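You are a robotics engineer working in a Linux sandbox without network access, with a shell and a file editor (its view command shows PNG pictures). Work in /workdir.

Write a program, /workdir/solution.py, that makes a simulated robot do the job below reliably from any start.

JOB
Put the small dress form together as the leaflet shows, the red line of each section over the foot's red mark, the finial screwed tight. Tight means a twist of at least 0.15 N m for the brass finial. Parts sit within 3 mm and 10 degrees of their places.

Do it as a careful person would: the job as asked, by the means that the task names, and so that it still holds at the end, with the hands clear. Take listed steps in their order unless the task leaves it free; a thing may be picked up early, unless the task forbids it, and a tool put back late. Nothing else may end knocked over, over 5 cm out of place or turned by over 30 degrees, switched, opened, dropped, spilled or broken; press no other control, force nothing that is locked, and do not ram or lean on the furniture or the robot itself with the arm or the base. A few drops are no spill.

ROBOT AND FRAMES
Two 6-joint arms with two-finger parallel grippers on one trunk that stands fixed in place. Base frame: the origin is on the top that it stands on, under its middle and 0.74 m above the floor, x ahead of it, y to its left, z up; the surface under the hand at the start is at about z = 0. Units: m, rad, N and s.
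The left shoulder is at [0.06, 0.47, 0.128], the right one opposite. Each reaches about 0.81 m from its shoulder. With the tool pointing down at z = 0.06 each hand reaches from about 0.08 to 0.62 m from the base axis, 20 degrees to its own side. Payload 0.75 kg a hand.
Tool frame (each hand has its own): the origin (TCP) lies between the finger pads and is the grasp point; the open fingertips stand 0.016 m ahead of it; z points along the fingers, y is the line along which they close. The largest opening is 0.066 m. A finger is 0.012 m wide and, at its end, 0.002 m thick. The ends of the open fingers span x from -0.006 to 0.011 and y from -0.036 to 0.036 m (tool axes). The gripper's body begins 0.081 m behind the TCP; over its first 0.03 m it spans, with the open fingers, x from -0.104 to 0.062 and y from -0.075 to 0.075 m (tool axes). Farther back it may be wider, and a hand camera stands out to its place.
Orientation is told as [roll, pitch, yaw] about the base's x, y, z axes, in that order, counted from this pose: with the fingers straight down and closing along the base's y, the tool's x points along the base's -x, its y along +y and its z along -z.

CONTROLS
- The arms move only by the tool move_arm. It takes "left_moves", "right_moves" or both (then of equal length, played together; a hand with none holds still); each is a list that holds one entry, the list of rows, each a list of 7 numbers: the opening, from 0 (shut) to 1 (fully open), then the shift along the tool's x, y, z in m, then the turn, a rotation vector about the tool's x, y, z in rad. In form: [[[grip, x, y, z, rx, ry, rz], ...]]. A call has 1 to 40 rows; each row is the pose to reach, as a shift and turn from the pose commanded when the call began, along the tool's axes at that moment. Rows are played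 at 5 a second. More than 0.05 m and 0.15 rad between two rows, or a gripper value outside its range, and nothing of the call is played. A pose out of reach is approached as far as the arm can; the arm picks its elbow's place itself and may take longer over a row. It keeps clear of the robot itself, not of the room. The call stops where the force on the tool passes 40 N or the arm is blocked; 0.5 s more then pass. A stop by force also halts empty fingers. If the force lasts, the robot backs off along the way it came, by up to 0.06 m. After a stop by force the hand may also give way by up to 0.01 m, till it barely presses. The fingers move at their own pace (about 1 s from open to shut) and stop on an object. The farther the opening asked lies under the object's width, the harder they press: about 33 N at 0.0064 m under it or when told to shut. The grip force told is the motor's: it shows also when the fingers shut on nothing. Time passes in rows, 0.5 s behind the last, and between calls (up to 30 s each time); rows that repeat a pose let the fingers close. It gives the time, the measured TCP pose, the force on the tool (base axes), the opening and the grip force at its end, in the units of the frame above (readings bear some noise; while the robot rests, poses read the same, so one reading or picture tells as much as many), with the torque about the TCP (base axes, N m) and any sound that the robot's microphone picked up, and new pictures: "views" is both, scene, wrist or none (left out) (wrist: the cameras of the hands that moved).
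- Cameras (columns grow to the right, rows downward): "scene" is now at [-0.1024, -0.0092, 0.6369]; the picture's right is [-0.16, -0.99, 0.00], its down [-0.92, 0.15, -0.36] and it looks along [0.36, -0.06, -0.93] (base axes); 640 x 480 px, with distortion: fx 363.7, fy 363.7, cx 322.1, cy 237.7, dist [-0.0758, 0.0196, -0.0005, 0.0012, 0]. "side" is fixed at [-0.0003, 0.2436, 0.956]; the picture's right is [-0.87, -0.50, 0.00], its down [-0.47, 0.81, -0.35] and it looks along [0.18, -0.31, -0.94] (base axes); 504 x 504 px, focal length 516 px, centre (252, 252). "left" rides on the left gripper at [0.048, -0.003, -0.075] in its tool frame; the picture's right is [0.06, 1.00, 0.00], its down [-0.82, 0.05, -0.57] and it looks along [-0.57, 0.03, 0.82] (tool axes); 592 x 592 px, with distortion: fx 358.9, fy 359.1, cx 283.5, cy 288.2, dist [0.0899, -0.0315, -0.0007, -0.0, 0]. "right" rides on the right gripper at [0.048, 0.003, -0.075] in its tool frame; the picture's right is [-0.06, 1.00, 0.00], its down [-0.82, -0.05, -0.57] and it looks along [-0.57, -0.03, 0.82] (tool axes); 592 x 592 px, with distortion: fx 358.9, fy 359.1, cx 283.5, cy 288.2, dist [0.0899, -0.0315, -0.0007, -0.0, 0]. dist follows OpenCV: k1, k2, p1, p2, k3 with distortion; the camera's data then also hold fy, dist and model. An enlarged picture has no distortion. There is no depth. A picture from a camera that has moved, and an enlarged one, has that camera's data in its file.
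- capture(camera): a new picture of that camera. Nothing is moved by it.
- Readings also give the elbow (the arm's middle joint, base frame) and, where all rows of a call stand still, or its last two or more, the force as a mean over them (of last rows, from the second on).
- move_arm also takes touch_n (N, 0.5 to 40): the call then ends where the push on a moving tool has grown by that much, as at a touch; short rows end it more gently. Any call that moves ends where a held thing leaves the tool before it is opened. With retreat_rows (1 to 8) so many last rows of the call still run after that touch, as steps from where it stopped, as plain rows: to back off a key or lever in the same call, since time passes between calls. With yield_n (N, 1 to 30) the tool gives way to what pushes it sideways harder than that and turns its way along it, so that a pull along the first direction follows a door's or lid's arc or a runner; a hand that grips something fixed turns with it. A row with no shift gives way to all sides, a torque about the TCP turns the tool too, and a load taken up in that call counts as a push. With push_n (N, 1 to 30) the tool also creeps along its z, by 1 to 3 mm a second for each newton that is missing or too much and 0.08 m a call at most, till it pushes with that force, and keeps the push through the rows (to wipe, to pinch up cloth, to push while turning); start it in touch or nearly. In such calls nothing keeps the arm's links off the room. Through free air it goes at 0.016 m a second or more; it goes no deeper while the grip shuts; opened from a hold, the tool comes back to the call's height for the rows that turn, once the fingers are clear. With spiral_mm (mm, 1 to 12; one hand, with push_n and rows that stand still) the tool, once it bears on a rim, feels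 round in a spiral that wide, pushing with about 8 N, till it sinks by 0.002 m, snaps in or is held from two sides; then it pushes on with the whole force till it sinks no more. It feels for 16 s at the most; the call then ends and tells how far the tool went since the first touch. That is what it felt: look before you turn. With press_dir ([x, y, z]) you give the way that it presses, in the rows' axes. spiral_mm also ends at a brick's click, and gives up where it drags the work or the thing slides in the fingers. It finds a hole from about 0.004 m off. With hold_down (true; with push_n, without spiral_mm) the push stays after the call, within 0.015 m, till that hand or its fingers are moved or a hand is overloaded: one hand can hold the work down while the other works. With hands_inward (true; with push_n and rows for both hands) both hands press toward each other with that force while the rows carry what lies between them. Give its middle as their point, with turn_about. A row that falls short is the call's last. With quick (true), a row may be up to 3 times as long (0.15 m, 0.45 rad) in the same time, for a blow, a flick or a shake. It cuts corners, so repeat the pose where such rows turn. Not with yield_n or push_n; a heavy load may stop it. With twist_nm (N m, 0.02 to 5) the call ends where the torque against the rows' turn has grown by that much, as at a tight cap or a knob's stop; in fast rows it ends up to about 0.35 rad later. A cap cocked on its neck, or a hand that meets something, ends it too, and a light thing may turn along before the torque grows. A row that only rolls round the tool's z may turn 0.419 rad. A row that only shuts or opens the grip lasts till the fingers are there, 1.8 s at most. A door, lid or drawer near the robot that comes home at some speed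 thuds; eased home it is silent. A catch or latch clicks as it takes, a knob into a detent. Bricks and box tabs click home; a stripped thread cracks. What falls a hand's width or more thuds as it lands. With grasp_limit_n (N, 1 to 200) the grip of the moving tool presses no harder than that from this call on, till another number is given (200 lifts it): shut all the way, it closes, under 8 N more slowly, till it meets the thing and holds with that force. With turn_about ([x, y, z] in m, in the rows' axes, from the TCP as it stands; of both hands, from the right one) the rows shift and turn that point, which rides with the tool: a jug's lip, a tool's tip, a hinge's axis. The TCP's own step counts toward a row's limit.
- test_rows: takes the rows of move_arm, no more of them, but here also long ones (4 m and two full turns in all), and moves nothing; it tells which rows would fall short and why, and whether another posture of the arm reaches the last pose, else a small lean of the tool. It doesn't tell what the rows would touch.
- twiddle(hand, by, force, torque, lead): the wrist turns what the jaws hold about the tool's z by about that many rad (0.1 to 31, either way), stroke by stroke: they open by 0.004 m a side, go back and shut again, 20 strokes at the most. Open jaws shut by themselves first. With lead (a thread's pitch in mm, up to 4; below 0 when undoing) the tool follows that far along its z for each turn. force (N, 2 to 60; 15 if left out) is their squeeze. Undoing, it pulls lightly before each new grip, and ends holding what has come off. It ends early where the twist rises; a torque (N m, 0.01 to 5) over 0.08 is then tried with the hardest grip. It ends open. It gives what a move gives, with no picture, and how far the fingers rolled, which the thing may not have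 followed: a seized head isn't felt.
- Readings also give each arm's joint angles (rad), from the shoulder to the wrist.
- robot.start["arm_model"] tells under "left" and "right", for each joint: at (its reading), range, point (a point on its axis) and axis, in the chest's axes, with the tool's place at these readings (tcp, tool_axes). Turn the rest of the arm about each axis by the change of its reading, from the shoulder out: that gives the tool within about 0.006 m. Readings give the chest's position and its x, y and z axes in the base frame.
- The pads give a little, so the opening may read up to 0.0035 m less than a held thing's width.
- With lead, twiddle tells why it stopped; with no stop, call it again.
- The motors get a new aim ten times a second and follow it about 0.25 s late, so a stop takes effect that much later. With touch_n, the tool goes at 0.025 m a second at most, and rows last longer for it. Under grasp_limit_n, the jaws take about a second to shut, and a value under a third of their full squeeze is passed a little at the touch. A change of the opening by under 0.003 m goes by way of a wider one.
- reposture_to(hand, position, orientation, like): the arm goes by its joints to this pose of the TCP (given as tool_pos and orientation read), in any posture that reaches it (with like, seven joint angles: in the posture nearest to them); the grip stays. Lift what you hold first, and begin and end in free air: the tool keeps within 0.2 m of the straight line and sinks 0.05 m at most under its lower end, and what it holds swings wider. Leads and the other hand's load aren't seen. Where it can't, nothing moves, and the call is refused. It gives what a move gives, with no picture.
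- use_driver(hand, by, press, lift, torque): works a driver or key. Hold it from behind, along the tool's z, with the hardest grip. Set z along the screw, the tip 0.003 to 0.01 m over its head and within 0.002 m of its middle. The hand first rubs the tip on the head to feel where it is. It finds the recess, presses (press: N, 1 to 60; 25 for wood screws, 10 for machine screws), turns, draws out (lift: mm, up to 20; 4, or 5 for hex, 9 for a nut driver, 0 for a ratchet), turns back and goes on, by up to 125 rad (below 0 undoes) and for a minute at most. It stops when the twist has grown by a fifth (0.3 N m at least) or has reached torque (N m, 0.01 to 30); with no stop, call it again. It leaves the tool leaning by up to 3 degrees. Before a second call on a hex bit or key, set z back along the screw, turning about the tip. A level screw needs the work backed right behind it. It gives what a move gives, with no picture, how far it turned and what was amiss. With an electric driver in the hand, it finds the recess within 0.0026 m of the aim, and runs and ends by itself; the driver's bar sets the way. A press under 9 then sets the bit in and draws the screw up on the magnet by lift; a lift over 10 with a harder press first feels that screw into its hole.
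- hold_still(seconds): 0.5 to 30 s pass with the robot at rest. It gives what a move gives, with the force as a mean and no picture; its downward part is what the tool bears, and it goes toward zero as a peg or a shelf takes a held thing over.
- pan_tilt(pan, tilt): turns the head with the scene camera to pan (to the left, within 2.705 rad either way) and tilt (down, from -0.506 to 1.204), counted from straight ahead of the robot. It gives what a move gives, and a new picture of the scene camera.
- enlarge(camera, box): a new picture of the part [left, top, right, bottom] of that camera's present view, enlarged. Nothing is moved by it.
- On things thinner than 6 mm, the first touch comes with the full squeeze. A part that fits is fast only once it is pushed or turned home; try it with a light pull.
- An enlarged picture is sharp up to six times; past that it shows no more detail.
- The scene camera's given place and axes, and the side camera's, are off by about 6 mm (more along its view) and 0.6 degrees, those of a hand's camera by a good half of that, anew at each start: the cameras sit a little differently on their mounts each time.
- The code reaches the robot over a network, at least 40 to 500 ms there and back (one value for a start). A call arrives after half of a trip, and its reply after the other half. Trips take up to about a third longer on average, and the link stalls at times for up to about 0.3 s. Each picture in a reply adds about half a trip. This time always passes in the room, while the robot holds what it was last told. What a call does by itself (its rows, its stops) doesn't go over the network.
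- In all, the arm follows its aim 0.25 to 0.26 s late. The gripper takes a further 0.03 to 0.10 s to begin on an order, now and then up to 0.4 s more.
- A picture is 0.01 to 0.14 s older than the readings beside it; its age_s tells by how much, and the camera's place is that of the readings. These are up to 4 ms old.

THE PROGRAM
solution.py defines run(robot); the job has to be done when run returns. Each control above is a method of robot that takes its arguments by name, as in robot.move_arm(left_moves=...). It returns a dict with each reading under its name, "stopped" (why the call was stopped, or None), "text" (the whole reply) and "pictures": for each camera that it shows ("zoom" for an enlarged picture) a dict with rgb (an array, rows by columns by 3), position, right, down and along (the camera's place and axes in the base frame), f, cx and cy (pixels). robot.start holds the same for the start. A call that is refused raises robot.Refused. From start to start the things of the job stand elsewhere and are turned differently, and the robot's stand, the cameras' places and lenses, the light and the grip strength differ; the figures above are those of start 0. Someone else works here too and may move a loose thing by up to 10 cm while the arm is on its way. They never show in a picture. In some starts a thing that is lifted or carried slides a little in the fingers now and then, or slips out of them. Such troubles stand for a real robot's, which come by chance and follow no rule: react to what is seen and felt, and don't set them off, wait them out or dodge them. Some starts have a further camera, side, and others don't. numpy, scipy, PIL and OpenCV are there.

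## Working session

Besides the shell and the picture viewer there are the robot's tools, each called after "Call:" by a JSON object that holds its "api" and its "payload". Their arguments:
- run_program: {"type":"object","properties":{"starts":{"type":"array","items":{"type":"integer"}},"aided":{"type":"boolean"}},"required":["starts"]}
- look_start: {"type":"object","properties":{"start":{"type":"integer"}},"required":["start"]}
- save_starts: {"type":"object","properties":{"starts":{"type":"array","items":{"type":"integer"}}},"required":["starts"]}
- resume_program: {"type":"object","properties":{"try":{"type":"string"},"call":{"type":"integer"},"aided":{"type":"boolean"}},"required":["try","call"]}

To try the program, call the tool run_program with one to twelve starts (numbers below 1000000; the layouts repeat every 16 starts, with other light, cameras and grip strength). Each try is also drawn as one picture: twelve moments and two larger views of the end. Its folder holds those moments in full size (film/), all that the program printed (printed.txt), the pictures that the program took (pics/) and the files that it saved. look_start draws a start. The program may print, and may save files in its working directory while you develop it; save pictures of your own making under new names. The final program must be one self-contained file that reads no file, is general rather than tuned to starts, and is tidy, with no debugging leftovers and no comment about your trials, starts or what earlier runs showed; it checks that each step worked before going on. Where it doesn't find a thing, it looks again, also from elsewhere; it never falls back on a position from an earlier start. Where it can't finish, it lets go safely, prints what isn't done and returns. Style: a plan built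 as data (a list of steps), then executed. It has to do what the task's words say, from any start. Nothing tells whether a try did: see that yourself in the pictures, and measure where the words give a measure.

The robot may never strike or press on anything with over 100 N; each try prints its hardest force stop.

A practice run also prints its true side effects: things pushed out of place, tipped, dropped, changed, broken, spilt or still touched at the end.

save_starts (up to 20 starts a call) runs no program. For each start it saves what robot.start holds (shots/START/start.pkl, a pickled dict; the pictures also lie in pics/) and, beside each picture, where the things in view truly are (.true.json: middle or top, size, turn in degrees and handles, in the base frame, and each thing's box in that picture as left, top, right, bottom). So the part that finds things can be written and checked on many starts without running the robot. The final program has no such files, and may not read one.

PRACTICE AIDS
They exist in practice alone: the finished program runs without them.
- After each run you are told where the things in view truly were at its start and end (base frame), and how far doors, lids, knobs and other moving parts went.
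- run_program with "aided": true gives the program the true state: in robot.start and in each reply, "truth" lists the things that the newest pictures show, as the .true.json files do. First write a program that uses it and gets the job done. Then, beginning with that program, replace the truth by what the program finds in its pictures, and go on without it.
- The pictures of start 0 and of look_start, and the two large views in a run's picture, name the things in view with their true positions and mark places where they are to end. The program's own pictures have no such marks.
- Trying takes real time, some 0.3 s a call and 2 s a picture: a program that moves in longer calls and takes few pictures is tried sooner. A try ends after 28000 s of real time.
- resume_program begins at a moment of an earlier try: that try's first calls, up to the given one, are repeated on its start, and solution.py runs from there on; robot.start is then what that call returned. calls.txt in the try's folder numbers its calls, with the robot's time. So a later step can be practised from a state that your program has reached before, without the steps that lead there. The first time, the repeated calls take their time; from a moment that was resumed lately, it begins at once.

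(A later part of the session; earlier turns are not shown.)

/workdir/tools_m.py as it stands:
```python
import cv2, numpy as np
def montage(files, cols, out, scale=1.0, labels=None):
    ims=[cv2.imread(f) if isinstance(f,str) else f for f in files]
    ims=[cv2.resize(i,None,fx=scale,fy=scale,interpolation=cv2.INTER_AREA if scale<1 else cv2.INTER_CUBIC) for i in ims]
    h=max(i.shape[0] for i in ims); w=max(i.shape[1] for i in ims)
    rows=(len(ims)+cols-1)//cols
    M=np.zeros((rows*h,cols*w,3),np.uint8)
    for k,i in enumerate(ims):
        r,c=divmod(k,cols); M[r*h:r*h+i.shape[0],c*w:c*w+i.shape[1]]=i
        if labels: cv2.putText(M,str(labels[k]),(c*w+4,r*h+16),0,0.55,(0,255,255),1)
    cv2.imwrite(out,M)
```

View /workdir/tmp/m0.png

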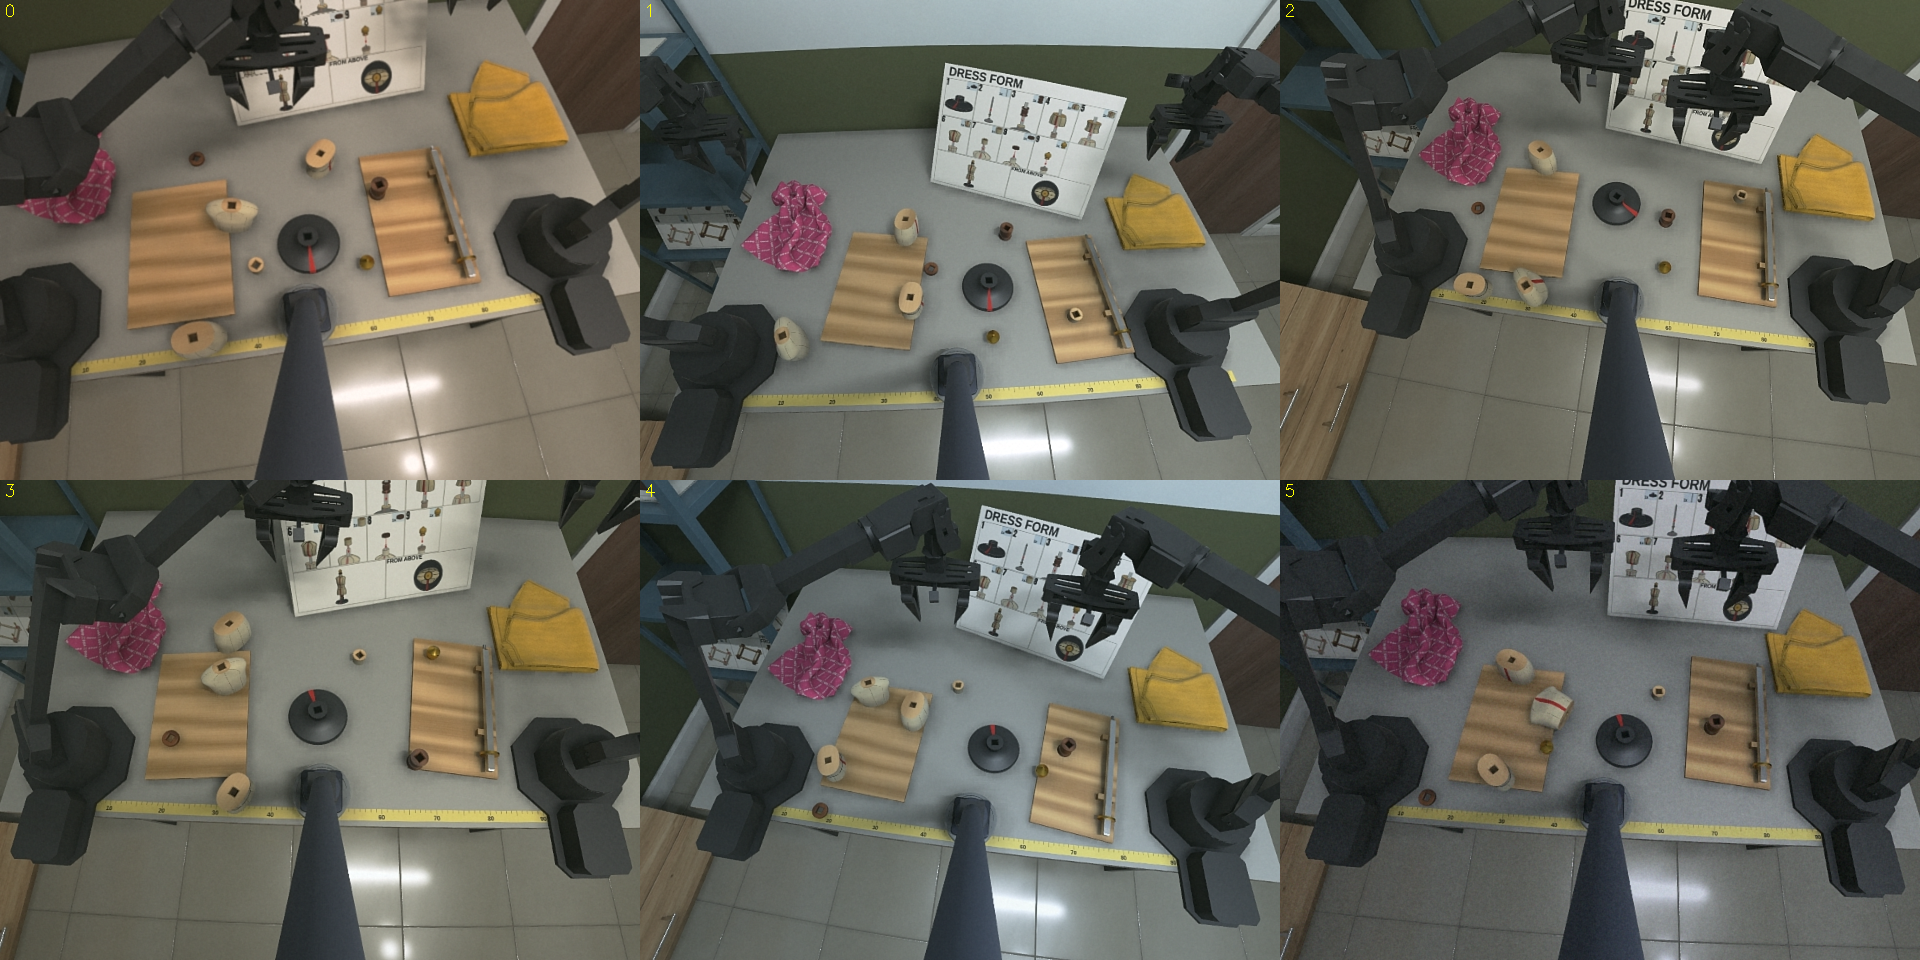

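```bash
cd /workdir; cat > solution.py <<'E'
def run(robot):
    r = robot.enlarge(camera="scene", box=[285, 50, 495, 225])
    print(r["text"]); print({k:v for k,v in r["pictures"]["zoom"].items() if k!='rgb'}, r["pictures"]["zoom"]["rgb"].shape)
    for box in ([295,60,400,150],[385,70,490,160],[285,120,390,210],[370,130,475,220],
                [305,245,395,320],[430,225,510,300],[440,290,520,365],[230,195,320,285],[230,255,320,345],[110,300,190,370],[330,205,400,260],[320,310,390,360],[400,280,470,340]):
        r = robot.enlarge(camera="scene", box=box)
        print(r["clock"] if "clock" in r else None, r["pictures"]["zoom"]["rgb"].shape, r["pictures"]["zoom"]["f"])
    print(dir(robot))
E
```

```text
(no output)
```

Call:
{"api": "run_program", "payload": {"starts": [1], "aided": true}}

```text
start 1: the program ran to its end; ended at 5 s after 14 calls; force stops 0; side effects: none; picture: runs/002_start1/film.png
truly, at the start (base frame, m): iron foot middle [0.19, -0.076, 0.02], turned -91.0 degrees; square pole middle [0.17, -0.336, 0.028], turned 94.0 degrees; wooden column middle [0.328, -0.132, 0.018], turned 52.0 degrees; hip section middle [0.345, 0.112, 0.031], turned -9.0 degrees; waist section middle [0.154, 0.091, 0.029], turned -9.0 degrees; bust section middle [0.074, 0.333, 0.036], turned -153.0 degrees; neck piece middle [0.11, -0.255, 0.018], turned 14.0 degrees; neck plate middle [0.24, 0.051, 0.005], turned -119.0 degrees; brass finial middle [0.074, -0.076, 0.015], turned 180.0 degrees; pink scarf middle [0.395, 0.408, 0.018], its own corners [[0.434, 0.383, 0.001], [0.495, 0.49, 0.001], [0.3, 0.501, 0.001], [0.266, 0.341, 0.001]], 37% lying open; yellow t-shirt middle [0.372, -0.544, 0.009], its own corners (two of the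 hem, then the upper outer ends) [[0.438, -0.423, 0.002], [0.431, -0.425, 0.016], [0.509, -0.525, 0.009], [0.518, -0.535, 0.01]], the middle of its top edge [0.276, -0.447, 0.023], 32% lying open; dress form leaflet middle [0.528, -0.174, 0.133], turned -110.0 degrees; pole board middle [0.167, -0.276, 0.011], turned -86.0 degrees; section board middle [0.203, 0.171, 0.004], turned -97.0 degrees
truly, at the end (base frame, m): iron foot middle [0.19, -0.076, 0.02], turned -91.0 degrees; square pole middle [0.17, -0.336, 0.028], turned 94.0 degrees; wooden column middle [0.328, -0.132, 0.018], turned 52.0 degrees; hip section middle [0.345, 0.112, 0.031], turned -9.0 degrees; waist section middle [0.154, 0.091, 0.029], turned -9.0 degrees; bust section middle [0.074, 0.333, 0.036], turned -153.0 degrees; neck piece middle [0.11, -0.255, 0.018], turned 14.0 degrees; neck plate middle [0.24, 0.051, 0.005], turned -119.0 degrees; brass finial middle [0.074, -0.076, 0.015], turned 180.0 degrees; pink scarf middle [0.395, 0.408, 0.018], its own corners [[0.434, 0.383, 0.001], [0.495, 0.49, 0.001], [0.3, 0.501, 0.001], [0.266, 0.341, 0.001]], 37% lying open; yellow t-shirt middle [0.372, -0.544, 0.009], its own corners (two of the hem, then the upper outer ends) [[0.438, -0.423, 0.002], [0.431, -0.425, 0.016], [0.509, -0.525, 0.009], [0.518, -0.535, 0.01]], the middle of its top edge [0.276, -0.447, 0.023], 32% lying open; dress form leaflet middle [0.528, -0.174, 0.133], turned -110.0 degrees; pole board middle [0.167, -0.276, 0.011], turned -86.0 degrees; section board middle [0.203, 0.171, 0.004], turned -97.0 degrees
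2.62 times; it has an f, cx and cy of its own
{'position': array([-0.0871, -0.0031,  0.65  ]), 'right': array([-0.0435, -0.9991,  0.    ]), 'down': array([-0.8397,  0.0365, -0.5418]), 'along': array([ 0.5413, -0.0235, -0.8405]), 'f': 803.0, 'cx': 133.8, 'cy': 513.3, 'age_s': 0.032} (480, 640, 3)
None (480, 640, 3) 1561.7
None (480, 640, 3) 1533.0
None (480, 640, 3) 1610.0
None (480, 640, 3) 1590.0
None (480, 640, 3) 1944.8
None (480, 640, 3) 1911.4
None (480, 640, 3) 1849.8
None (480, 640, 3) 1622.6
None (480, 640, 3) 1603.8
None (480, 640, 3) 1951.7
None (480, 640, 3) 2667.9
None (480, 640, 3) 2764.2
None (480, 640, 3) 2364.7
['Refused', '__class__', '__delattr__', '__dict__', '__dir__', '__doc__', '__eq__', '__firstlineno__', '__format__', '__ge__', '__getattr__', '__getattribute__', '__getstate__', '__gt__', '__hash__', '__init__', '__init_subclass__', '__le__', '__lt__', '__module__', '__ne__', '__new__', '__reduce__', '__reduce_ex__', '__repr__', '__setattr__', '__sizeof__', '__static_attributes__', '__str__', '__subclasshook__', '__weakref__', '_answer', '_n', 'start']
```

```bash
cd /workdir; ls runs/ runs/002_start1 runs/002_start1/pics; cat runs/002_start1/calls.txt; python3 -c "
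from tools_m import *
import glob
f=sorted(glob.glob('runs/002_start1/pics/*zoom*.png')); print(f)
montage(f[1:5],2,'tmp/m0.png',1)
montage(f[5:14],3,'tmp/m1.png',1)
"
```

```text
runs/:
002_start1

runs/002_start1:
calls.txt
film
film.png
pics
printed.txt
solution.py

runs/002_start1/pics:
000_left.json
000_left.png
000_right.json
000_right.png
000_scene.json
000_scene.png
000_side.json
000_side.png
001_zoom.json
001_zoom.png
002_zoom.json
002_zoom.png
003_zoom.json
003_zoom.png
004_zoom.json
004_zoom.png
005_zoom.json
005_zoom.png
006_zoom.json
006_zoom.png
007_zoom.json
007_zoom.png
008_zoom.json
008_zoom.png
009_zoom.json
009_zoom.png
010_zoom.json
010_zoom.png
011_zoom.json
011_zoom.png
012_zoom.json
012_zoom.png
013_zoom.json
013_zoom.png
014_zoom.json
014_zoom.png
1 0.2 s enlarge
2 0.5 s enlarge
3 0.9 s enlarge
4 1.3 s enlarge
5 1.7 s enlarge
6 2.1 s enlarge
7 2.5 s enlarge
8 2.8 s enlarge
9 3.3 s enlarge
10 3.6 s enlarge
11 4.0 s enlarge
12 4.4 s enlarge
13 4.8 s enlarge
14 5.1 s enlarge
['runs/002_start1/pics/001_zoom.png', 'runs/002_start1/pics/002_zoom.png', 'runs/002_start1/pics/003_zoom.png', 'runs/002_start1/pics/004_zoom.png', 'runs/002_start1/pics/005_zoom.png', 'runs/002_start1/pics/006_zoom.png', 'runs/002_start1/pics/007_zoom.png', 'runs/002_start1/pics/008_zoom.png', 'runs/002_start1/pics/009_zoom.png', 'runs/002_start1/pics/010_zoom.png', 'runs/002_start1/pics/011_zoom.png', 'runs/002_start1/pics/012_zoom.png', 'runs/002_start1/pics/013_zoom.png', 'runs/002_start1/pics/014_zoom.png']
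```

View /workdir/tmp/m0.png

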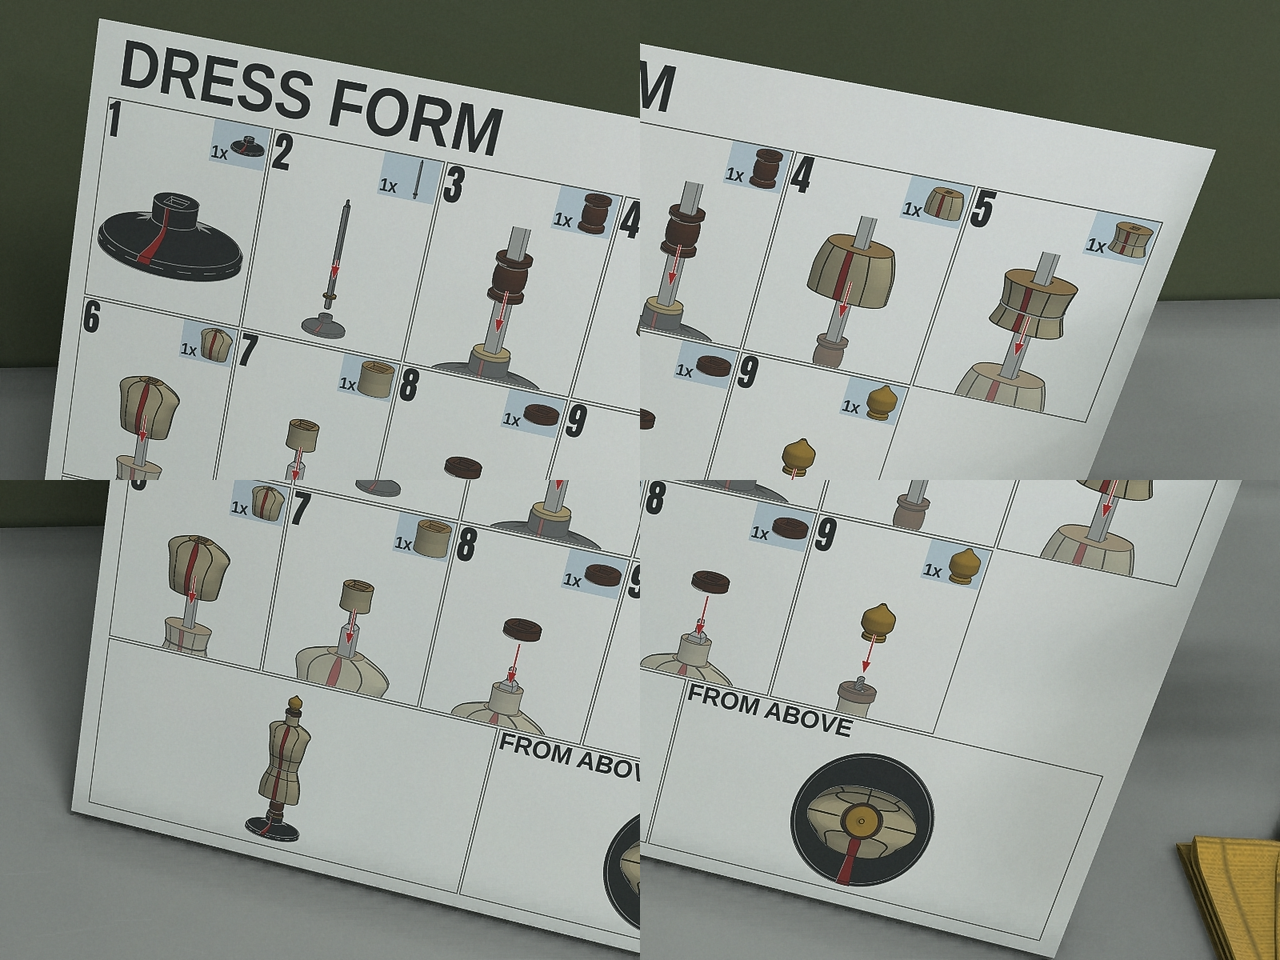

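View /workdir/tmp/m1.png

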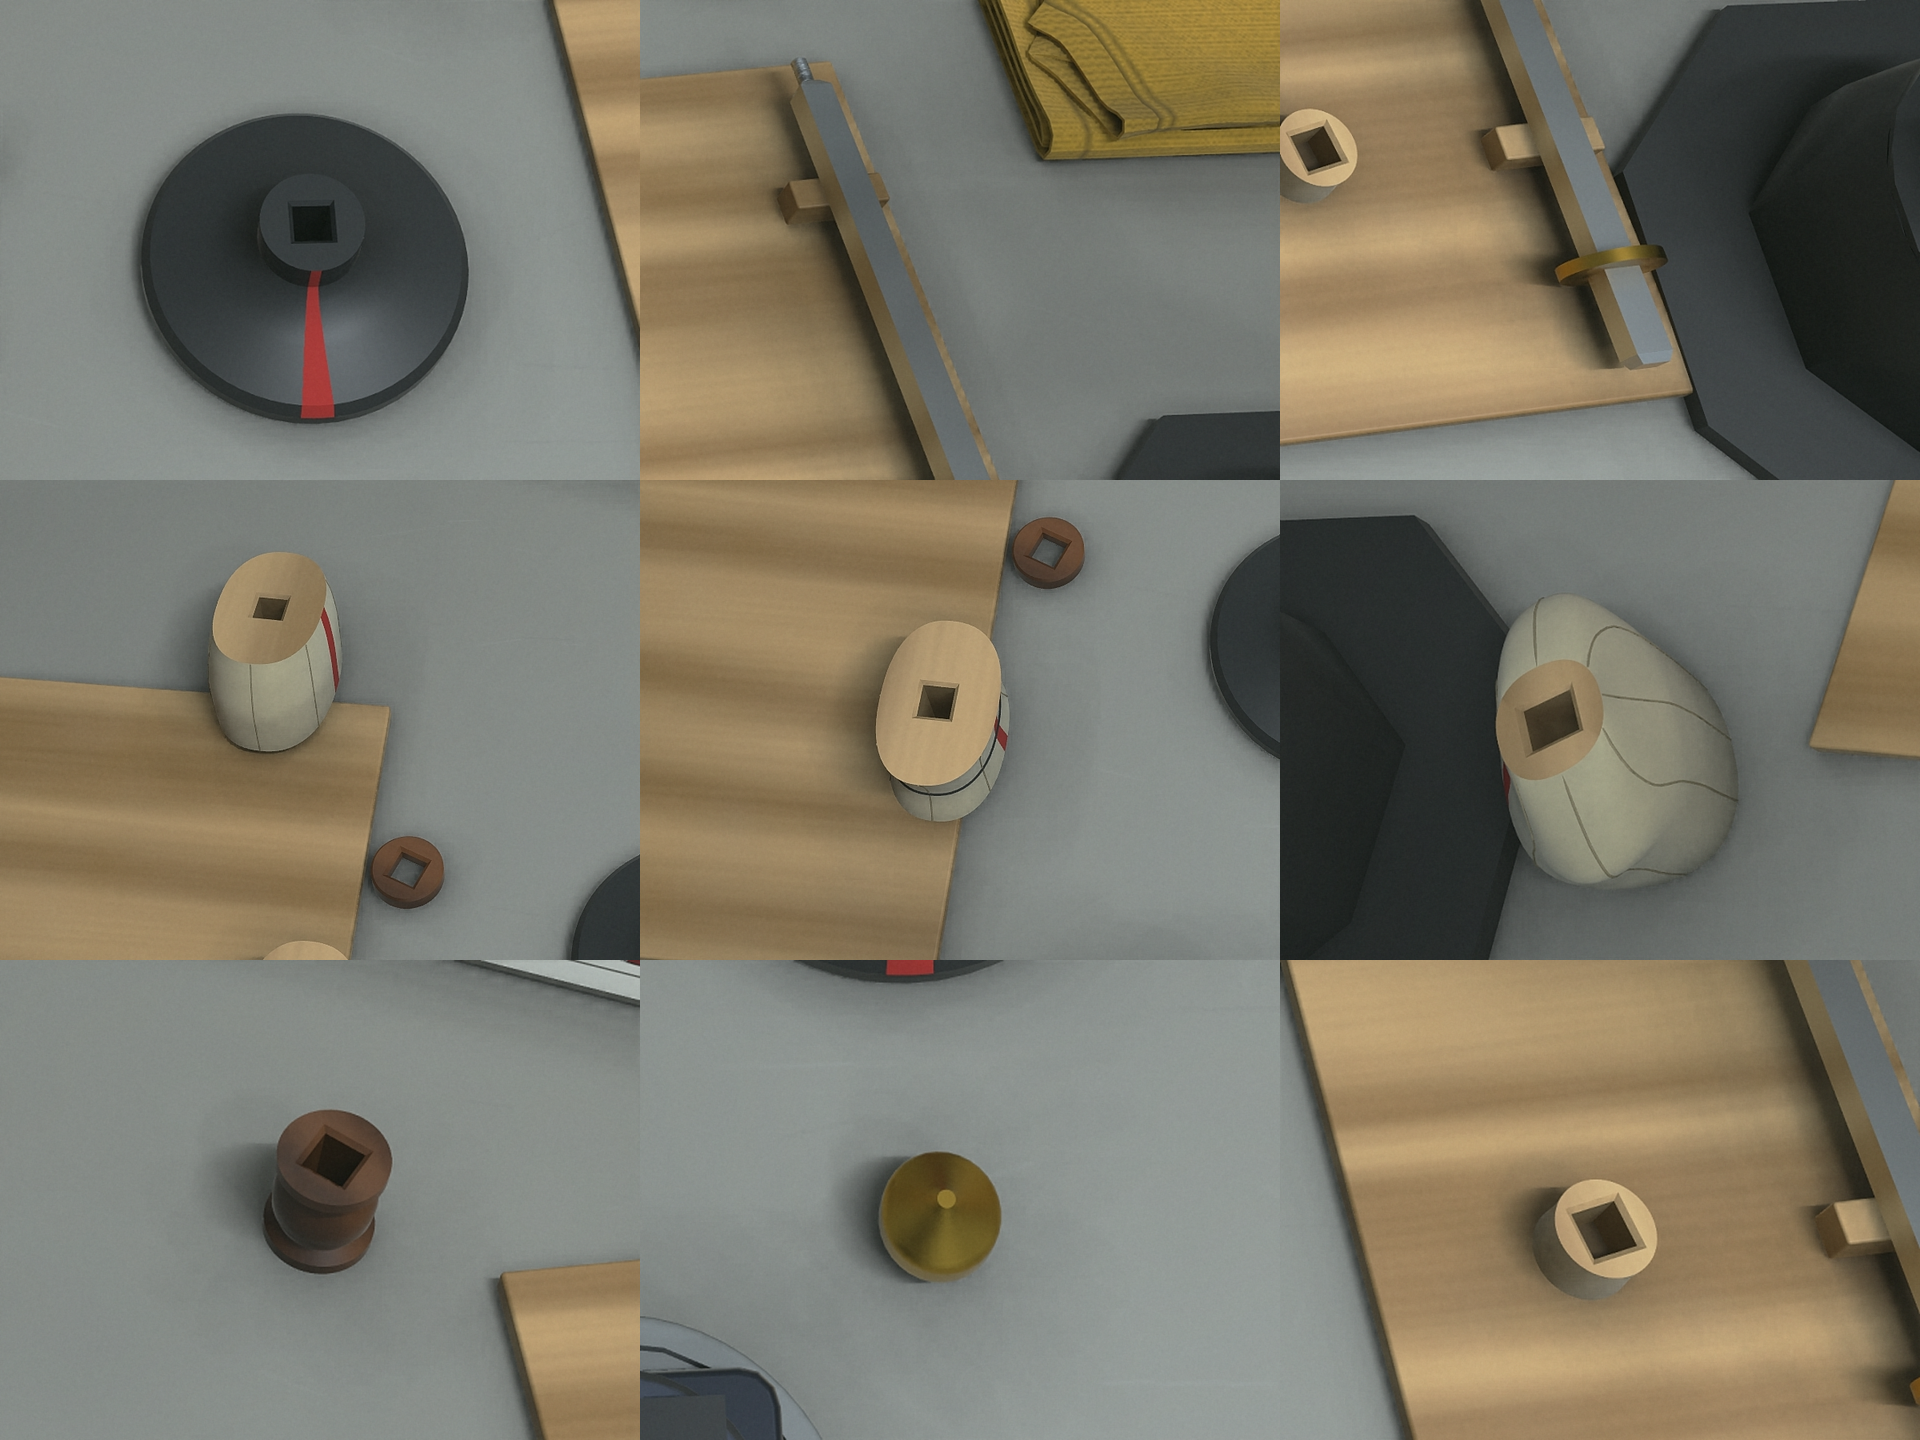

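Call:
{"api": "look_start", "payload": {"start": 9}}

```text
clock: 0.0
left_tool_pos: [0.3439, 0.0863, 0.2576]
left_orientation: [0.01, 0.007, 0.0]
left_ft_force: [-0.1, -0.3, -0.3]
left_torque: [0.01, 0.01, 0.0]
left_grip_width: 0.0659
left_finger_force: 0.1
left_joint angles: [0.934, 0.494, 0.0, 0.759, 0.0, 1.901, 0.932]
left_elbow: [0.176, 0.3129, 0.3639]
right_tool_pos: [0.353, -0.2248, 0.2227]
right_orientation: [-0.007, 0.007, 0.0]
right_ft_force: [0.3, 1.3, -0.5]
right_torque: [-0.02, -0.01, -0.02]
right_grip_width: 0.0659
right_finger_force: 0.1
right_joint angles: [0.696, 0.082, 0.0, 1.487, 0.0, 1.583, 0.695]
right_elbow: [0.1251, -0.416, 0.422]
chest position: [-0.0001, 0.0001, 0.128]
chest axes: [[1.0, 0.0, 0.0], [0.0, 1.0, 0.0], [0.0, 0.0, 1.0]]
head pan, tilt: [0.168, 1.175]
pictures: runs/003_start9/pics/000_scene.png, runs/003_start9/pics/000_right.png, runs/003_start9/pics/000_left.png, runs/003_start9/pics/000_side.png
```

View /workdir/runs/002_start1/film.png

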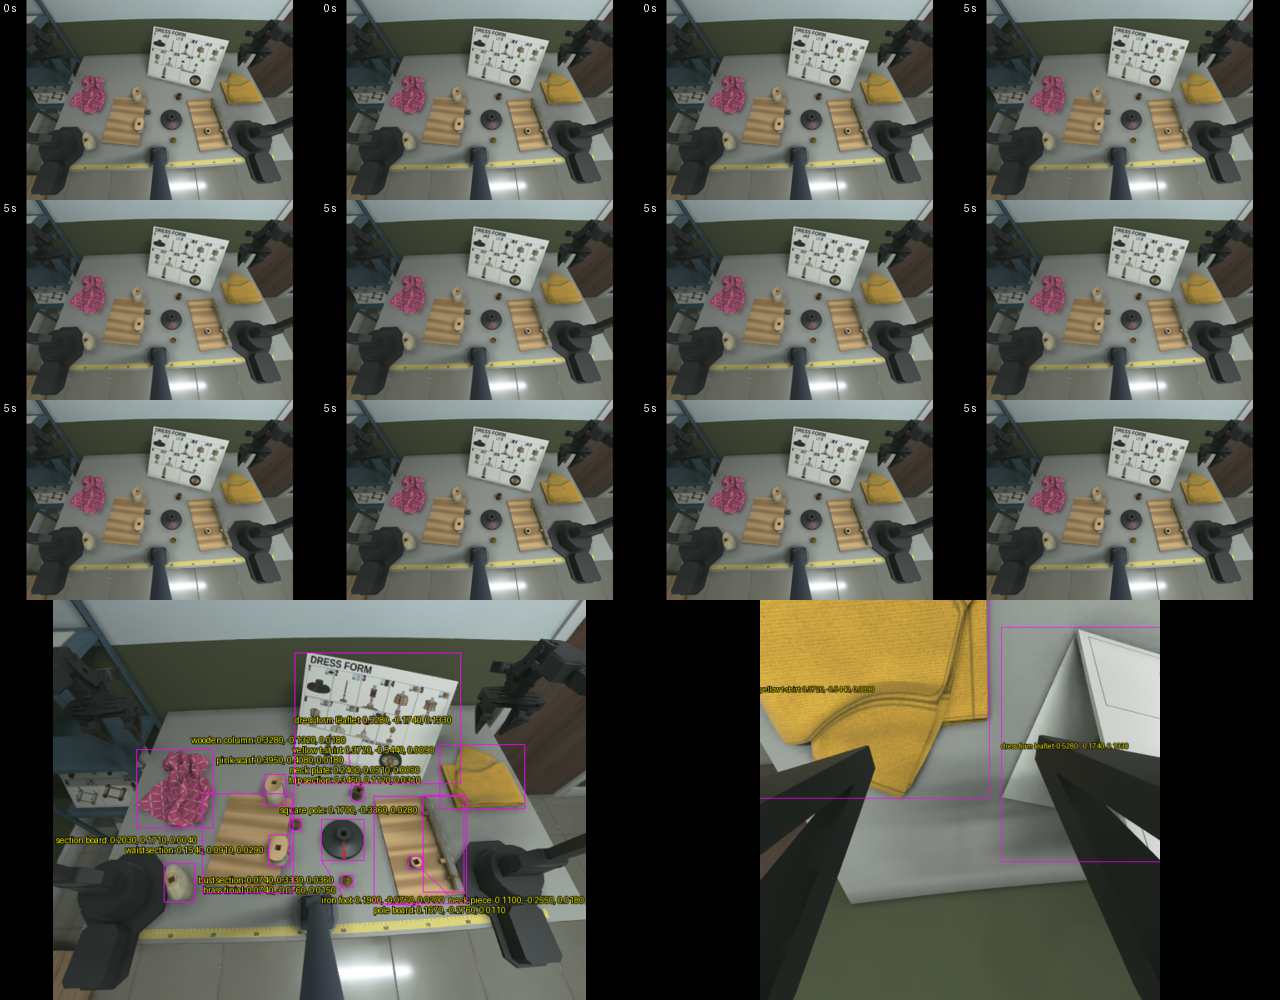

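```bash
cd /workdir; python3 -c "
from tools_m import *
montage([f'shots/{i}/pics/000_scene.png' for i in range(6,16)],4,'tmp/m2.png',0.8,list(range(6,16)))
"
python3 - <<'E'
import pickle
for i in range(16):
    d=pickle.load(open(f'/workdir/shots/{i}/start.pkl','rb'))
    s=d['pictures']['scene']
    print(i,list(d['pictures']),d['left_tool_pos'],d['right_tool_pos'],d['head pan, tilt'],s['position'],s['f'],d['pictures']['left']['f'],d['chest position'], d['arm_model']['left']['point'][0])
E
cat runs/002_start1/printed.txt | head -40
```

```text
0 ['scene', 'right', 'left', 'side'] [0.2899, 0.0118, 0.2191] [0.409, -0.3297, 0.2518] [-0.159, 1.197] [-0.1024 -0.0092  0.6369] 363.7 358.9 [-0.0001, -0.0002, 0.1281] [0.06, 0.47, -0.048]
1 ['scene', 'right', 'left', 'side'] [0.3958, 0.4697, 0.2044] [0.3954, -0.4704, 0.2046] [-0.044, 0.998] [-0.0871 -0.0031  0.65  ] 306.9 358.9 [0.0001, -0.0, 0.1282] [0.06, 0.47, -0.048]
2 ['scene', 'right', 'left', 'side'] [0.343, 0.0883, 0.2204] [0.2705, -0.1047, 0.2219] [0.145, 1.197] [-0.1023  0.0084  0.6369] 295.5 358.9 [-0.0002, -0.0, 0.1281] [0.06, 0.47, -0.048]
3 ['scene', 'right', 'left', 'side'] [0.3514, 0.0468, 0.2203] [0.3882, -0.404, 0.2774] [0.016, 1.194] [-0.1014  0.0009  0.6371] 344.4 358.9 [-0.0, -0.0001, 0.1281] [0.06, 0.47, -0.048]
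4 ['scene', 'right', 'left', 'side'] [0.3392, 0.1023, 0.2212] [0.3198, -0.1528, 0.2224] [0.122, 1.082] [-0.0934  0.0082  0.6441] 307.3 358.9 [-0.0002, 0.0001, 0.1279] [0.06, 0.47, -0.048]
5 ['scene', 'right', 'left', 'side'] [0.3454, 0.0798, 0.2205] [0.3173, -0.1581, 0.2224] [0.047, 1.147] [-0.0979  0.003   0.6399] 331.1 358.9 [0.0, 0.0001, 0.1279] [0.06, 0.47, -0.048]
6 ['scene', 'right', 'left', 'side'] [0.3222, 0.1478, 0.2545] [0.3165, -0.1598, 0.2219] [-0.002, 1.194] [-1.014e-01 -1.000e-04  6.371e-01] 310.4 358.9 [0.0, 0.0001, 0.128] [0.06, 0.47, -0.048]
7 ['scene', 'right', 'left', 'side'] [0.303, 0.1839, 0.3007] [0.3301, -0.129, 0.221] [0.054, 1.169] [-0.0996  0.0032  0.6386] 266.2 358.9 [-0.0002, 0.0, 0.1279] [0.06, 0.47, -0.048]
8 ['scene', 'right', 'left', 'side'] [0.3452, 0.0793, 0.2199] [0.3958, -0.4694, 0.2153] [0.087, 1.091] [-0.0938  0.0058  0.6435] 280.3 358.9 [0.0001, -0.0, 0.1279] [0.06, 0.47, -0.048]
9 ['scene', 'right', 'left', 'side'] [0.3439, 0.0863, 0.2576] [0.353, -0.2248, 0.2227] [0.168, 1.175] [-0.1008  0.01    0.6382] 360.6 358.9 [-0.0001, 0.0001, 0.128] [0.06, 0.47, -0.048]
10 ['scene', 'right', 'left', 'side'] [0.3962, 0.4698, 0.24] [0.3779, -0.4675, 0.2447] [-0.056, 1.124] [-0.0961 -0.0035  0.6414] 303.2 358.9 [-0.0, 0.0002, 0.1279] [0.06, 0.47, -0.048]
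11 ['scene', 'right', 'left', 'side'] [0.3962, 0.4698, 0.2048] [0.3959, -0.4697, 0.2045] [-0.26, 1.096] [-0.0962 -0.017   0.6432] 326.1 358.9 [-0.0002, -0.0, 0.1279] [0.06, 0.47, -0.048]
12 ['scene', 'right', 'left', 'side'] [0.3959, 0.4701, 0.205] [0.396, -0.4696, 0.2046] [-0.023, 1.011] [-0.0879 -0.0016  0.6491] 364.1 358.9 [-0.0002, 0.0, 0.1281] [0.06, 0.47, -0.048]
13 ['scene', 'right', 'left', 'side'] [0.3483, 0.0644, 0.2202] [0.3692, -0.1967, 0.2222] [-0.049, 1.107] [-0.0948 -0.0032  0.6425] 333.7 358.9 [0.0, 0.0001, 0.1281] [0.06, 0.47, -0.048]
14 ['scene', 'right', 'left', 'side'] [0.2898, 0.0116, 0.2191] [0.3658, -0.2786, 0.2228] [0.049, 1.201] [-0.1021  0.0028  0.6367] 347.0 358.9 [0.0001, -0.0002, 0.1281] [0.06, 0.47, -0.048]
15 ['scene', 'right', 'left', 'side'] [0.3209, 0.1499, 0.2222] [0.3372, -0.108, 0.2212] [0.021, 1.185] [-0.1008  0.0012  0.6376] 338.8 358.9 [-0.0001, 0.0, 0.1281] [0.06, 0.47, -0.048]
2.62 times; it has an f, cx and cy of its own
{'position': array([-0.0871, -0.0031,  0.65  ]), 'right': array([-0.0435, -0.9991,  0.    ]), 'down': array([-0.8397,  0.0365, -0.5418]), 'along': array([ 0.5413, -0.0235, -0.8405]), 'f': 803.0, 'cx': 133.8, 'cy': 513.3, 'age_s': 0.032} (480, 640, 3)
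None (480, 640, 3) 1561.7
None (480, 640, 3) 1533.0
None (480, 640, 3) 1610.0
None (480, 640, 3) 1590.0
None (480, 640, 3) 1944.8
None (480, 640, 3) 1911.4
None (480, 640, 3) 1849.8
None (480, 640, 3) 1622.6
None (480, 640, 3) 1603.8
None (480, 640, 3) 1951.7
None (480, 640, 3) 2667.9
None (480, 640, 3) 2764.2
None (480, 640, 3) 2364.7
['Refused', '__class__', '__delattr__', '__dict__', '__dir__', '__doc__', '__eq__', '__firstlineno__', '__format__', '__ge__', '__getattr__', '__getattribute__', '__getstate__', '__gt__', '__hash__', '__init__', '__init_subclass__', '__le__', '__lt__', '__module__', '__ne__', '__new__', '__reduce__', '__reduce_ex__', '__repr__', '__setattr__', '__sizeof__', '__static_attributes__', '__str__', '__subclasshook__', '__weakref__', '_answer', '_n', 'start']
```

View /workdir/tmp/m2.png

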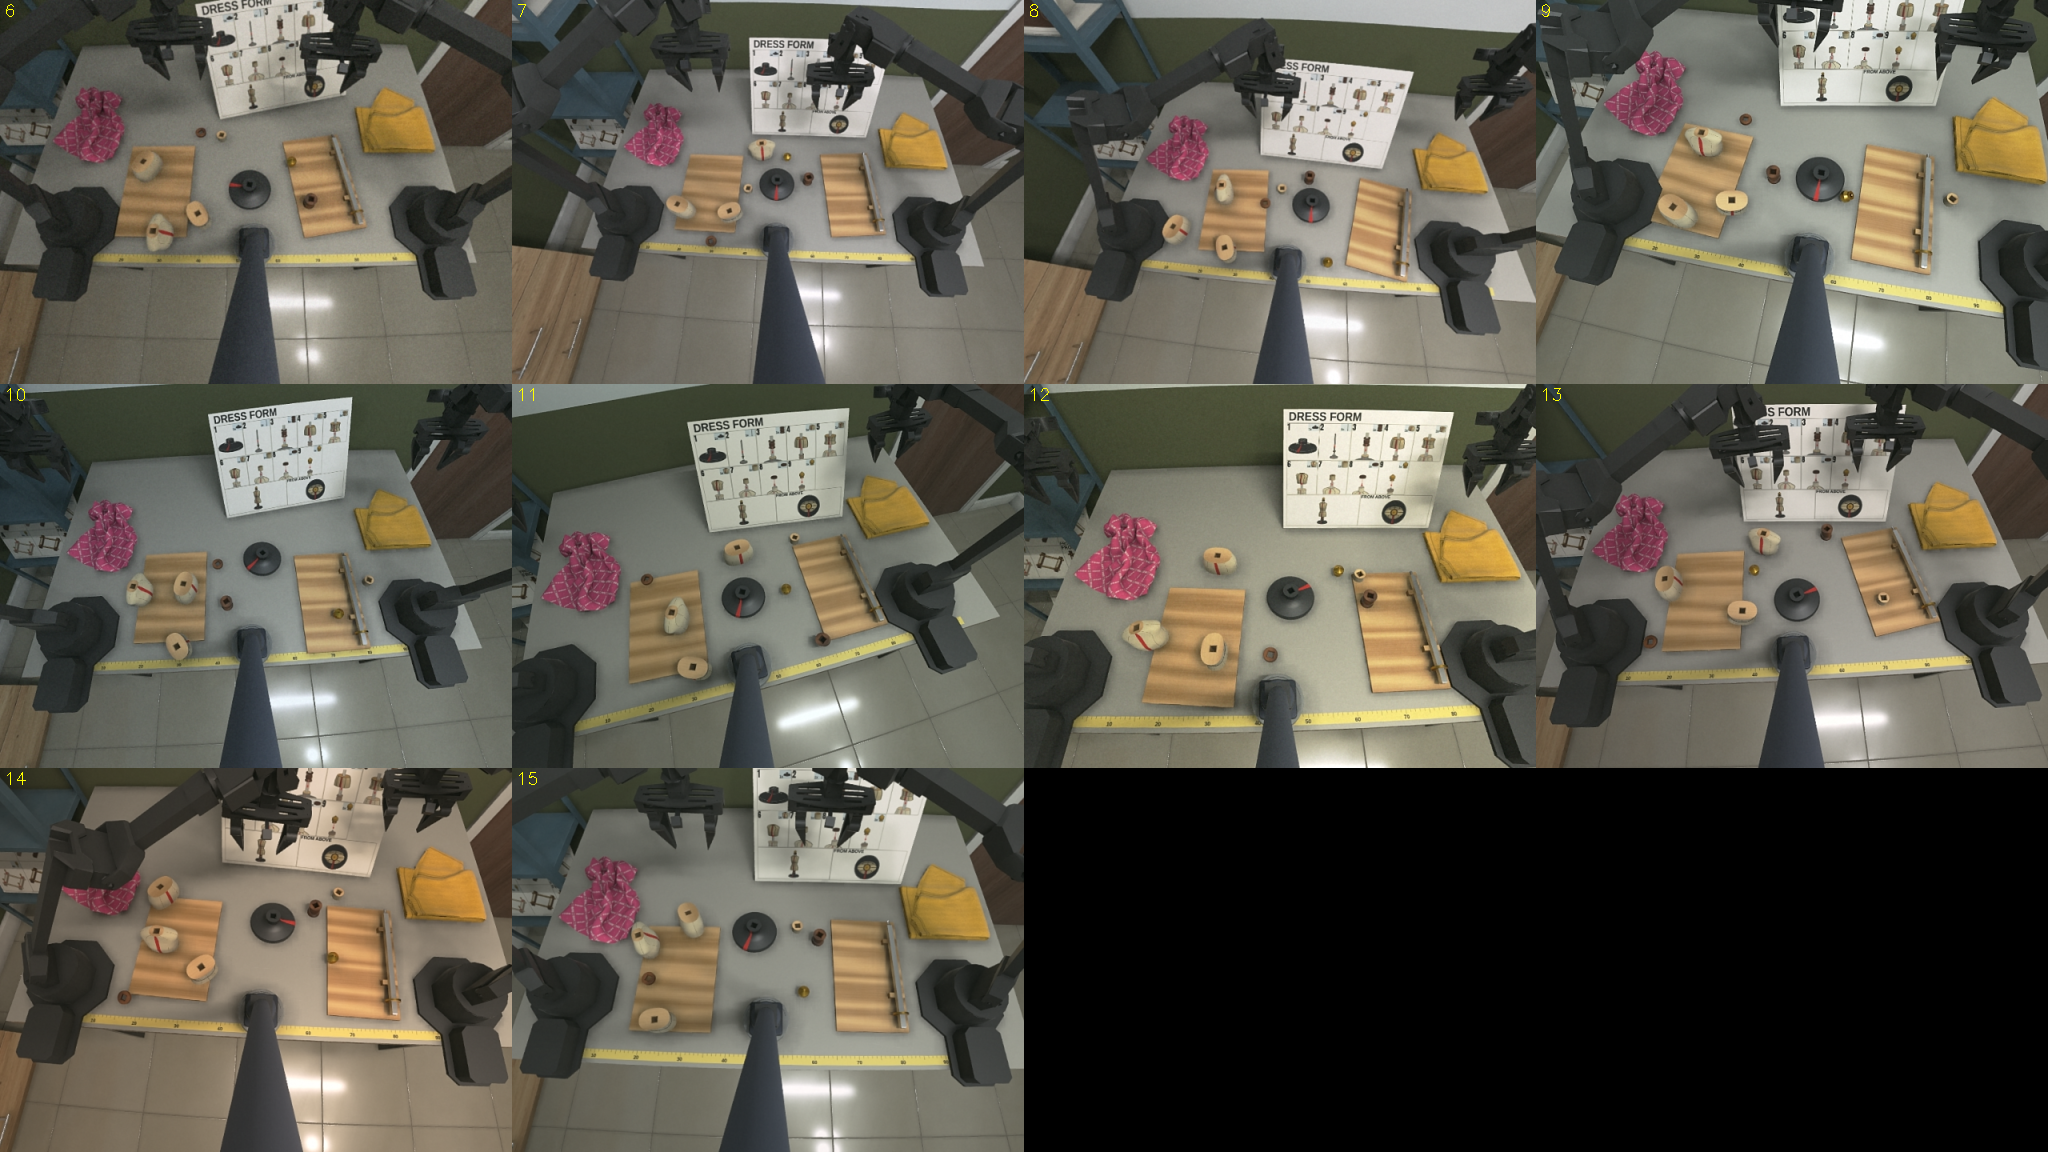

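```bash
cd /workdir; mkdir -p src exp
cat > exp/base.py <<'E'
import numpy as np, pickle, time
from scipy.spatial.transform import Rotation as Rot
def rv(v): return Rot.from_rotvec(v).as_matrix()
def logR(R): return Rot.from_matrix(R).as_rotvec()
def Rz(a): return rv([0,0,a])
def Ry(a): return rv([0,a,0])
def Rx(a): return rv([a,0,0])
def pose(R,p):
    T=np.eye(4); T[:3,:3]=R; T[:3,3]=p; return T
def inv(T): return pose(T[:3,:3].T,-T[:3,:3].T@T[:3,3])
DOWN=np.diag([-1.,1,-1])
def from_rpy(o): return Rot.from_euler('xyz',o).as_matrix()@DOWN
def to_rpy(R): return Rot.from_matrix(R@DOWN).as_euler('xyz')
L1=np.hypot(.3,.06); A1=np.arctan2(.06,.3); L2=.3; L3=.1998
LIM=np.array([[-3.054,3.054],[-1.815,1.2217],[.035,3.106],[-3.054,3.054],[-1.8326,2.199],[-3.054,3.054]])
SG={'left':-1,'right':1}
def sh(h): return np.array([.06,-.47*SG[h],.128])
def fk(h,q,all=False):
    s=SG[h]; R0=Rz(s*q[0]); e=sh(h)+R0@Ry(q[1]+A1)@[0,0,L1]
    R2=R0@Ry(q[1]+q[2]); w=e+R2@[0,0,L2]
    R=R2@Rz(s*q[3])@Ry(q[4])@Rz(s*q[5])
    T=pose(R,w+R[:,2]*L3)
    return (T,e,w) if all else T
def wrap(a): return (a+np.pi)%(2*np.pi)-np.pi
def iks(h,T):
    s=SG[h]; w=T[:3,3]-T[:3,2]*L3-sh(h); d=np.linalg.norm(w)
    if d>L1+L2-1e-3: return []
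    az=np.arctan2(w[1],w[0]); el=np.arctan2(np.hypot(w[0],w[1]),w[2])
    a=np.arccos((L1**2+d*d-L2**2)/(2*L1*d)); b=np.pi-np.arccos((L1**2+L2**2-d*d)/(2*L1*L2))
    q1=el-a-A1; q2=b+A1
    M=(Rz(az)@Ry(q1+q2)).T@T[:3,:3]
    q4=np.arccos(np.clip(M[2,2],-1,1)); q3=np.arctan2(M[1,2],M[0,2]); q5=np.arctan2(M[2,1],-M[2,0])
    out=[np.array([s*az,q1,q2,s*q3,q4,s*q5]),np.array([s*az,q1,q2,s*wrap(q3+np.pi),-q4,s*wrap(q5+np.pi)])]
    return [q for q in out if np.all(q>LIM[:,0]) and np.all(q<LIM[:,1])]
def ik(h,T,near):
    c=iks(h,T)
    return min(c,key=lambda q:np.abs(q-near).sum()) if c else None
def tool(az,tilt,cam_up=False):
    """tool tilted from straight down toward azimuth az"""
    return Rz(az)@Ry(-tilt)@DOWN@(Rz(np.pi) if cam_up else np.eye(3))
class Bot:
    def __init__(s,robot):
        s.r=robot; s.log=[]; s.last=robot.start; s.n=0
        s.cmd={h:s.T(h) for h in SG}; s.grip={h:1. for h in SG}
    def q(s,h): return np.delete(np.array(s.last[h+'_joint angles']),2)
    def T(s,h): return pose(from_rpy(s.last[h+'_orientation']),s.last[h+'_tool_pos'])
    def call(s,name,**k):
        r=getattr(s.r,name)(**k); s.n+=1
        if 'left_tool_pos' in r: s.last=r
        e={a:b for a,b in r.items() if a!='pictures'}
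        e['pics']={c:{a:b for a,b in p.items() if a!='rgb'} for c,p in r.get('pictures',{}).items()}
        e.update(n=s.n,call=name,args=k,cmd={h:T.copy() for h,T in s.cmd.items()},T={h:s.T(h) for h in SG},q={h:s.q(h) for h in SG})
        s.log.append(e)
        if r.get('stopped'): print(s.n,name,'stopped',r['stopped'])
        return r
    def save(s): pickle.dump(s.log,open('log.pkl','wb'))
    def repo(s,h,T,like=None):
        k={} if like is None else dict(like=[float(x) for x in np.insert(like,2,0)])
        old=s.cmd[h]; s.cmd[h]=T.copy()
        try: return s.call('reposture_to',hand=h,position=T[:3,3].tolist(),orientation=to_rpy(T[:3,:3]).tolist(),**k)
        except s.r.Refused as e:
            s.cmd[h]=old; print('refused',e)
    def play(s,h,Ts,grip=None,**k):
        if grip is not None: s.grip[h]=grip
        for i in range(0,len(Ts),40):
            rows=[]
            for T in Ts[i:i+40]:
                D=inv(s.cmd[h])@T; rows.append([s.grip[h],*map(float,D[:3,3]),*map(float,logR(D[:3,:3]))])
            s.cmd[h]=Ts[i:i+40][-1].copy()
            r=s.call('move_arm',**{h+'_moves':[rows]},**k)
        return r
    def line(s,h,T,step=.03,ang=.12,hold=0,**k):
        A=s.cmd[h]; d=T[:3,3]-A[:3,3]; w=logR(A[:3,:3].T@T[:3,:3])
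        n=max(1,int(np.ceil(max(np.linalg.norm(d)/step,np.linalg.norm(w)/ang))))
        return s.play(h,[pose(A[:3,:3]@rv(w*i/n),A[:3,3]+d*i/n) for i in range(1,n+1)]+[T]*hold,**k)
    def joint(s,h,q1,hold=0,**k):
        q0=ik(h,s.cmd[h],s.q(h)); n=1
        while True:
            Ts=[fk(h,q0+(q1-q0)*i/n) for i in range(n+1)]
            if all(np.linalg.norm(a[:3,3]-b[:3,3])<.04 and np.linalg.norm(logR(a[:3,:3].T@b[:3,:3]))<.14 for a,b in zip(Ts,Ts[1:])) and np.abs(q1-q0).max()/n<.2: break
            n+=1
        return s.play(h,Ts[1:]+Ts[-1:]*hold,**k)
np.set_printoptions(precision=4,suppress=True,linewidth=200)
E
python3 - <<'E'
import sys; sys.path.insert(0,'exp')
from base import *
for i in (0,3,7):
    d=pickle.load(open(f'/workdir/shots/{i}/start.pkl','rb'))
    for h in SG:
        m=d['arm_model'][h]; q=np.delete(m['at'],2); T=fk(h,q)
        print(T[:3,3]-m['tcp']-np.array(d['chest position']), logR(T[:3,:3].T@np.array(m['tool_axes']).T), logR(T[:3,:3].T@from_rpy(d[h+'_orientation'])), ik(h,T,q)-q)
E
cat > exp/e1.py <<'E'
def run(robot):
    b=Bot(robot)
    print(b.repo('right',pose(tool(0,0),[.3,-.3,.25]))['text'])
    b.repo('left',pose(tool(0,0),[.3,.3,.25]))
    # the left hand, seen from the head and from the right hand
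    b.line('left',pose(tool(-np.pi/2,0),[.2,.08,.2]))
    print(b.last['text'])
    b.line('right',pose(tool(np.pi/2,1.0),[.2,-.22,.28]),views='both')
    b.line('left',pose(tool(0,0),[.2,.08,.2]),views='both')
    b.call('capture',camera='right')
    b.call('enlarge',camera='right',box=[140,140,440,440])
    b.line('left',pose(tool(0,0),[.2,.08,.2]),grip=0,hold=5,views='both')
    b.call('enlarge',camera='right',box=[200,140,380,320])
    b.line('left',pose(tool(-np.pi/2,0),[.2,.08,.2]),grip=1,views='both')
    b.call('enlarge',camera='right',box=[140,140,440,440])
    for e in b.log:
        print(e['n'],e['call'],e.get('clock'),[ (h,(e['T'][h][:3,3]-e['cmd'][h][:3,3])*1000, np.degrees(logR(e['T'][h][:3,:3]@e['cmd'][h][:3,:3].T))) for h in SG])
    print(b.log[-2].get('truth'))
    b.save()
E
cat exp/base.py exp/e1.py > solution.py
```

```text
[ 0.0002 -0.0001 -0.0006] [ 0.0001 -0.0008 -0.0008] [-0.0004 -0.0008 -0.0014] [ 0. -0.  0. -0.  0.  0.]
[ 0.0004  0.0004 -0.0002] [-0.     -0.0008  0.0008] [ 0.0008 -0.0008  0.0016] [-0. -0. -0. -0.  0. -0.]
[ 0.0001 -0.0001 -0.0005] [ 0.     -0.0008 -0.0007] [ 0.0002 -0.0006 -0.0015] [ 0. -0.  0.  0. -0. -0.]
[ 0.0004  0.0002 -0.0001] [ 0.0001 -0.0007  0.0007] [-0.0006 -0.0002 -0.0002] [ 0.  0. -0.  0.  0.  0.]
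[ 0.0004 -0.0004 -0.0001] [ 0.     -0.0008 -0.0008] [ 0.0003 -0.0016 -0.0022] [ 0.  0.  0.  0. -0.  0.]
[ 0.0004  0.0003 -0.0001] [-0.0001 -0.0009  0.0008] [ 0.0006 -0.0015  0.0007] [-0. -0.  0. -0.  0.  0.]
```

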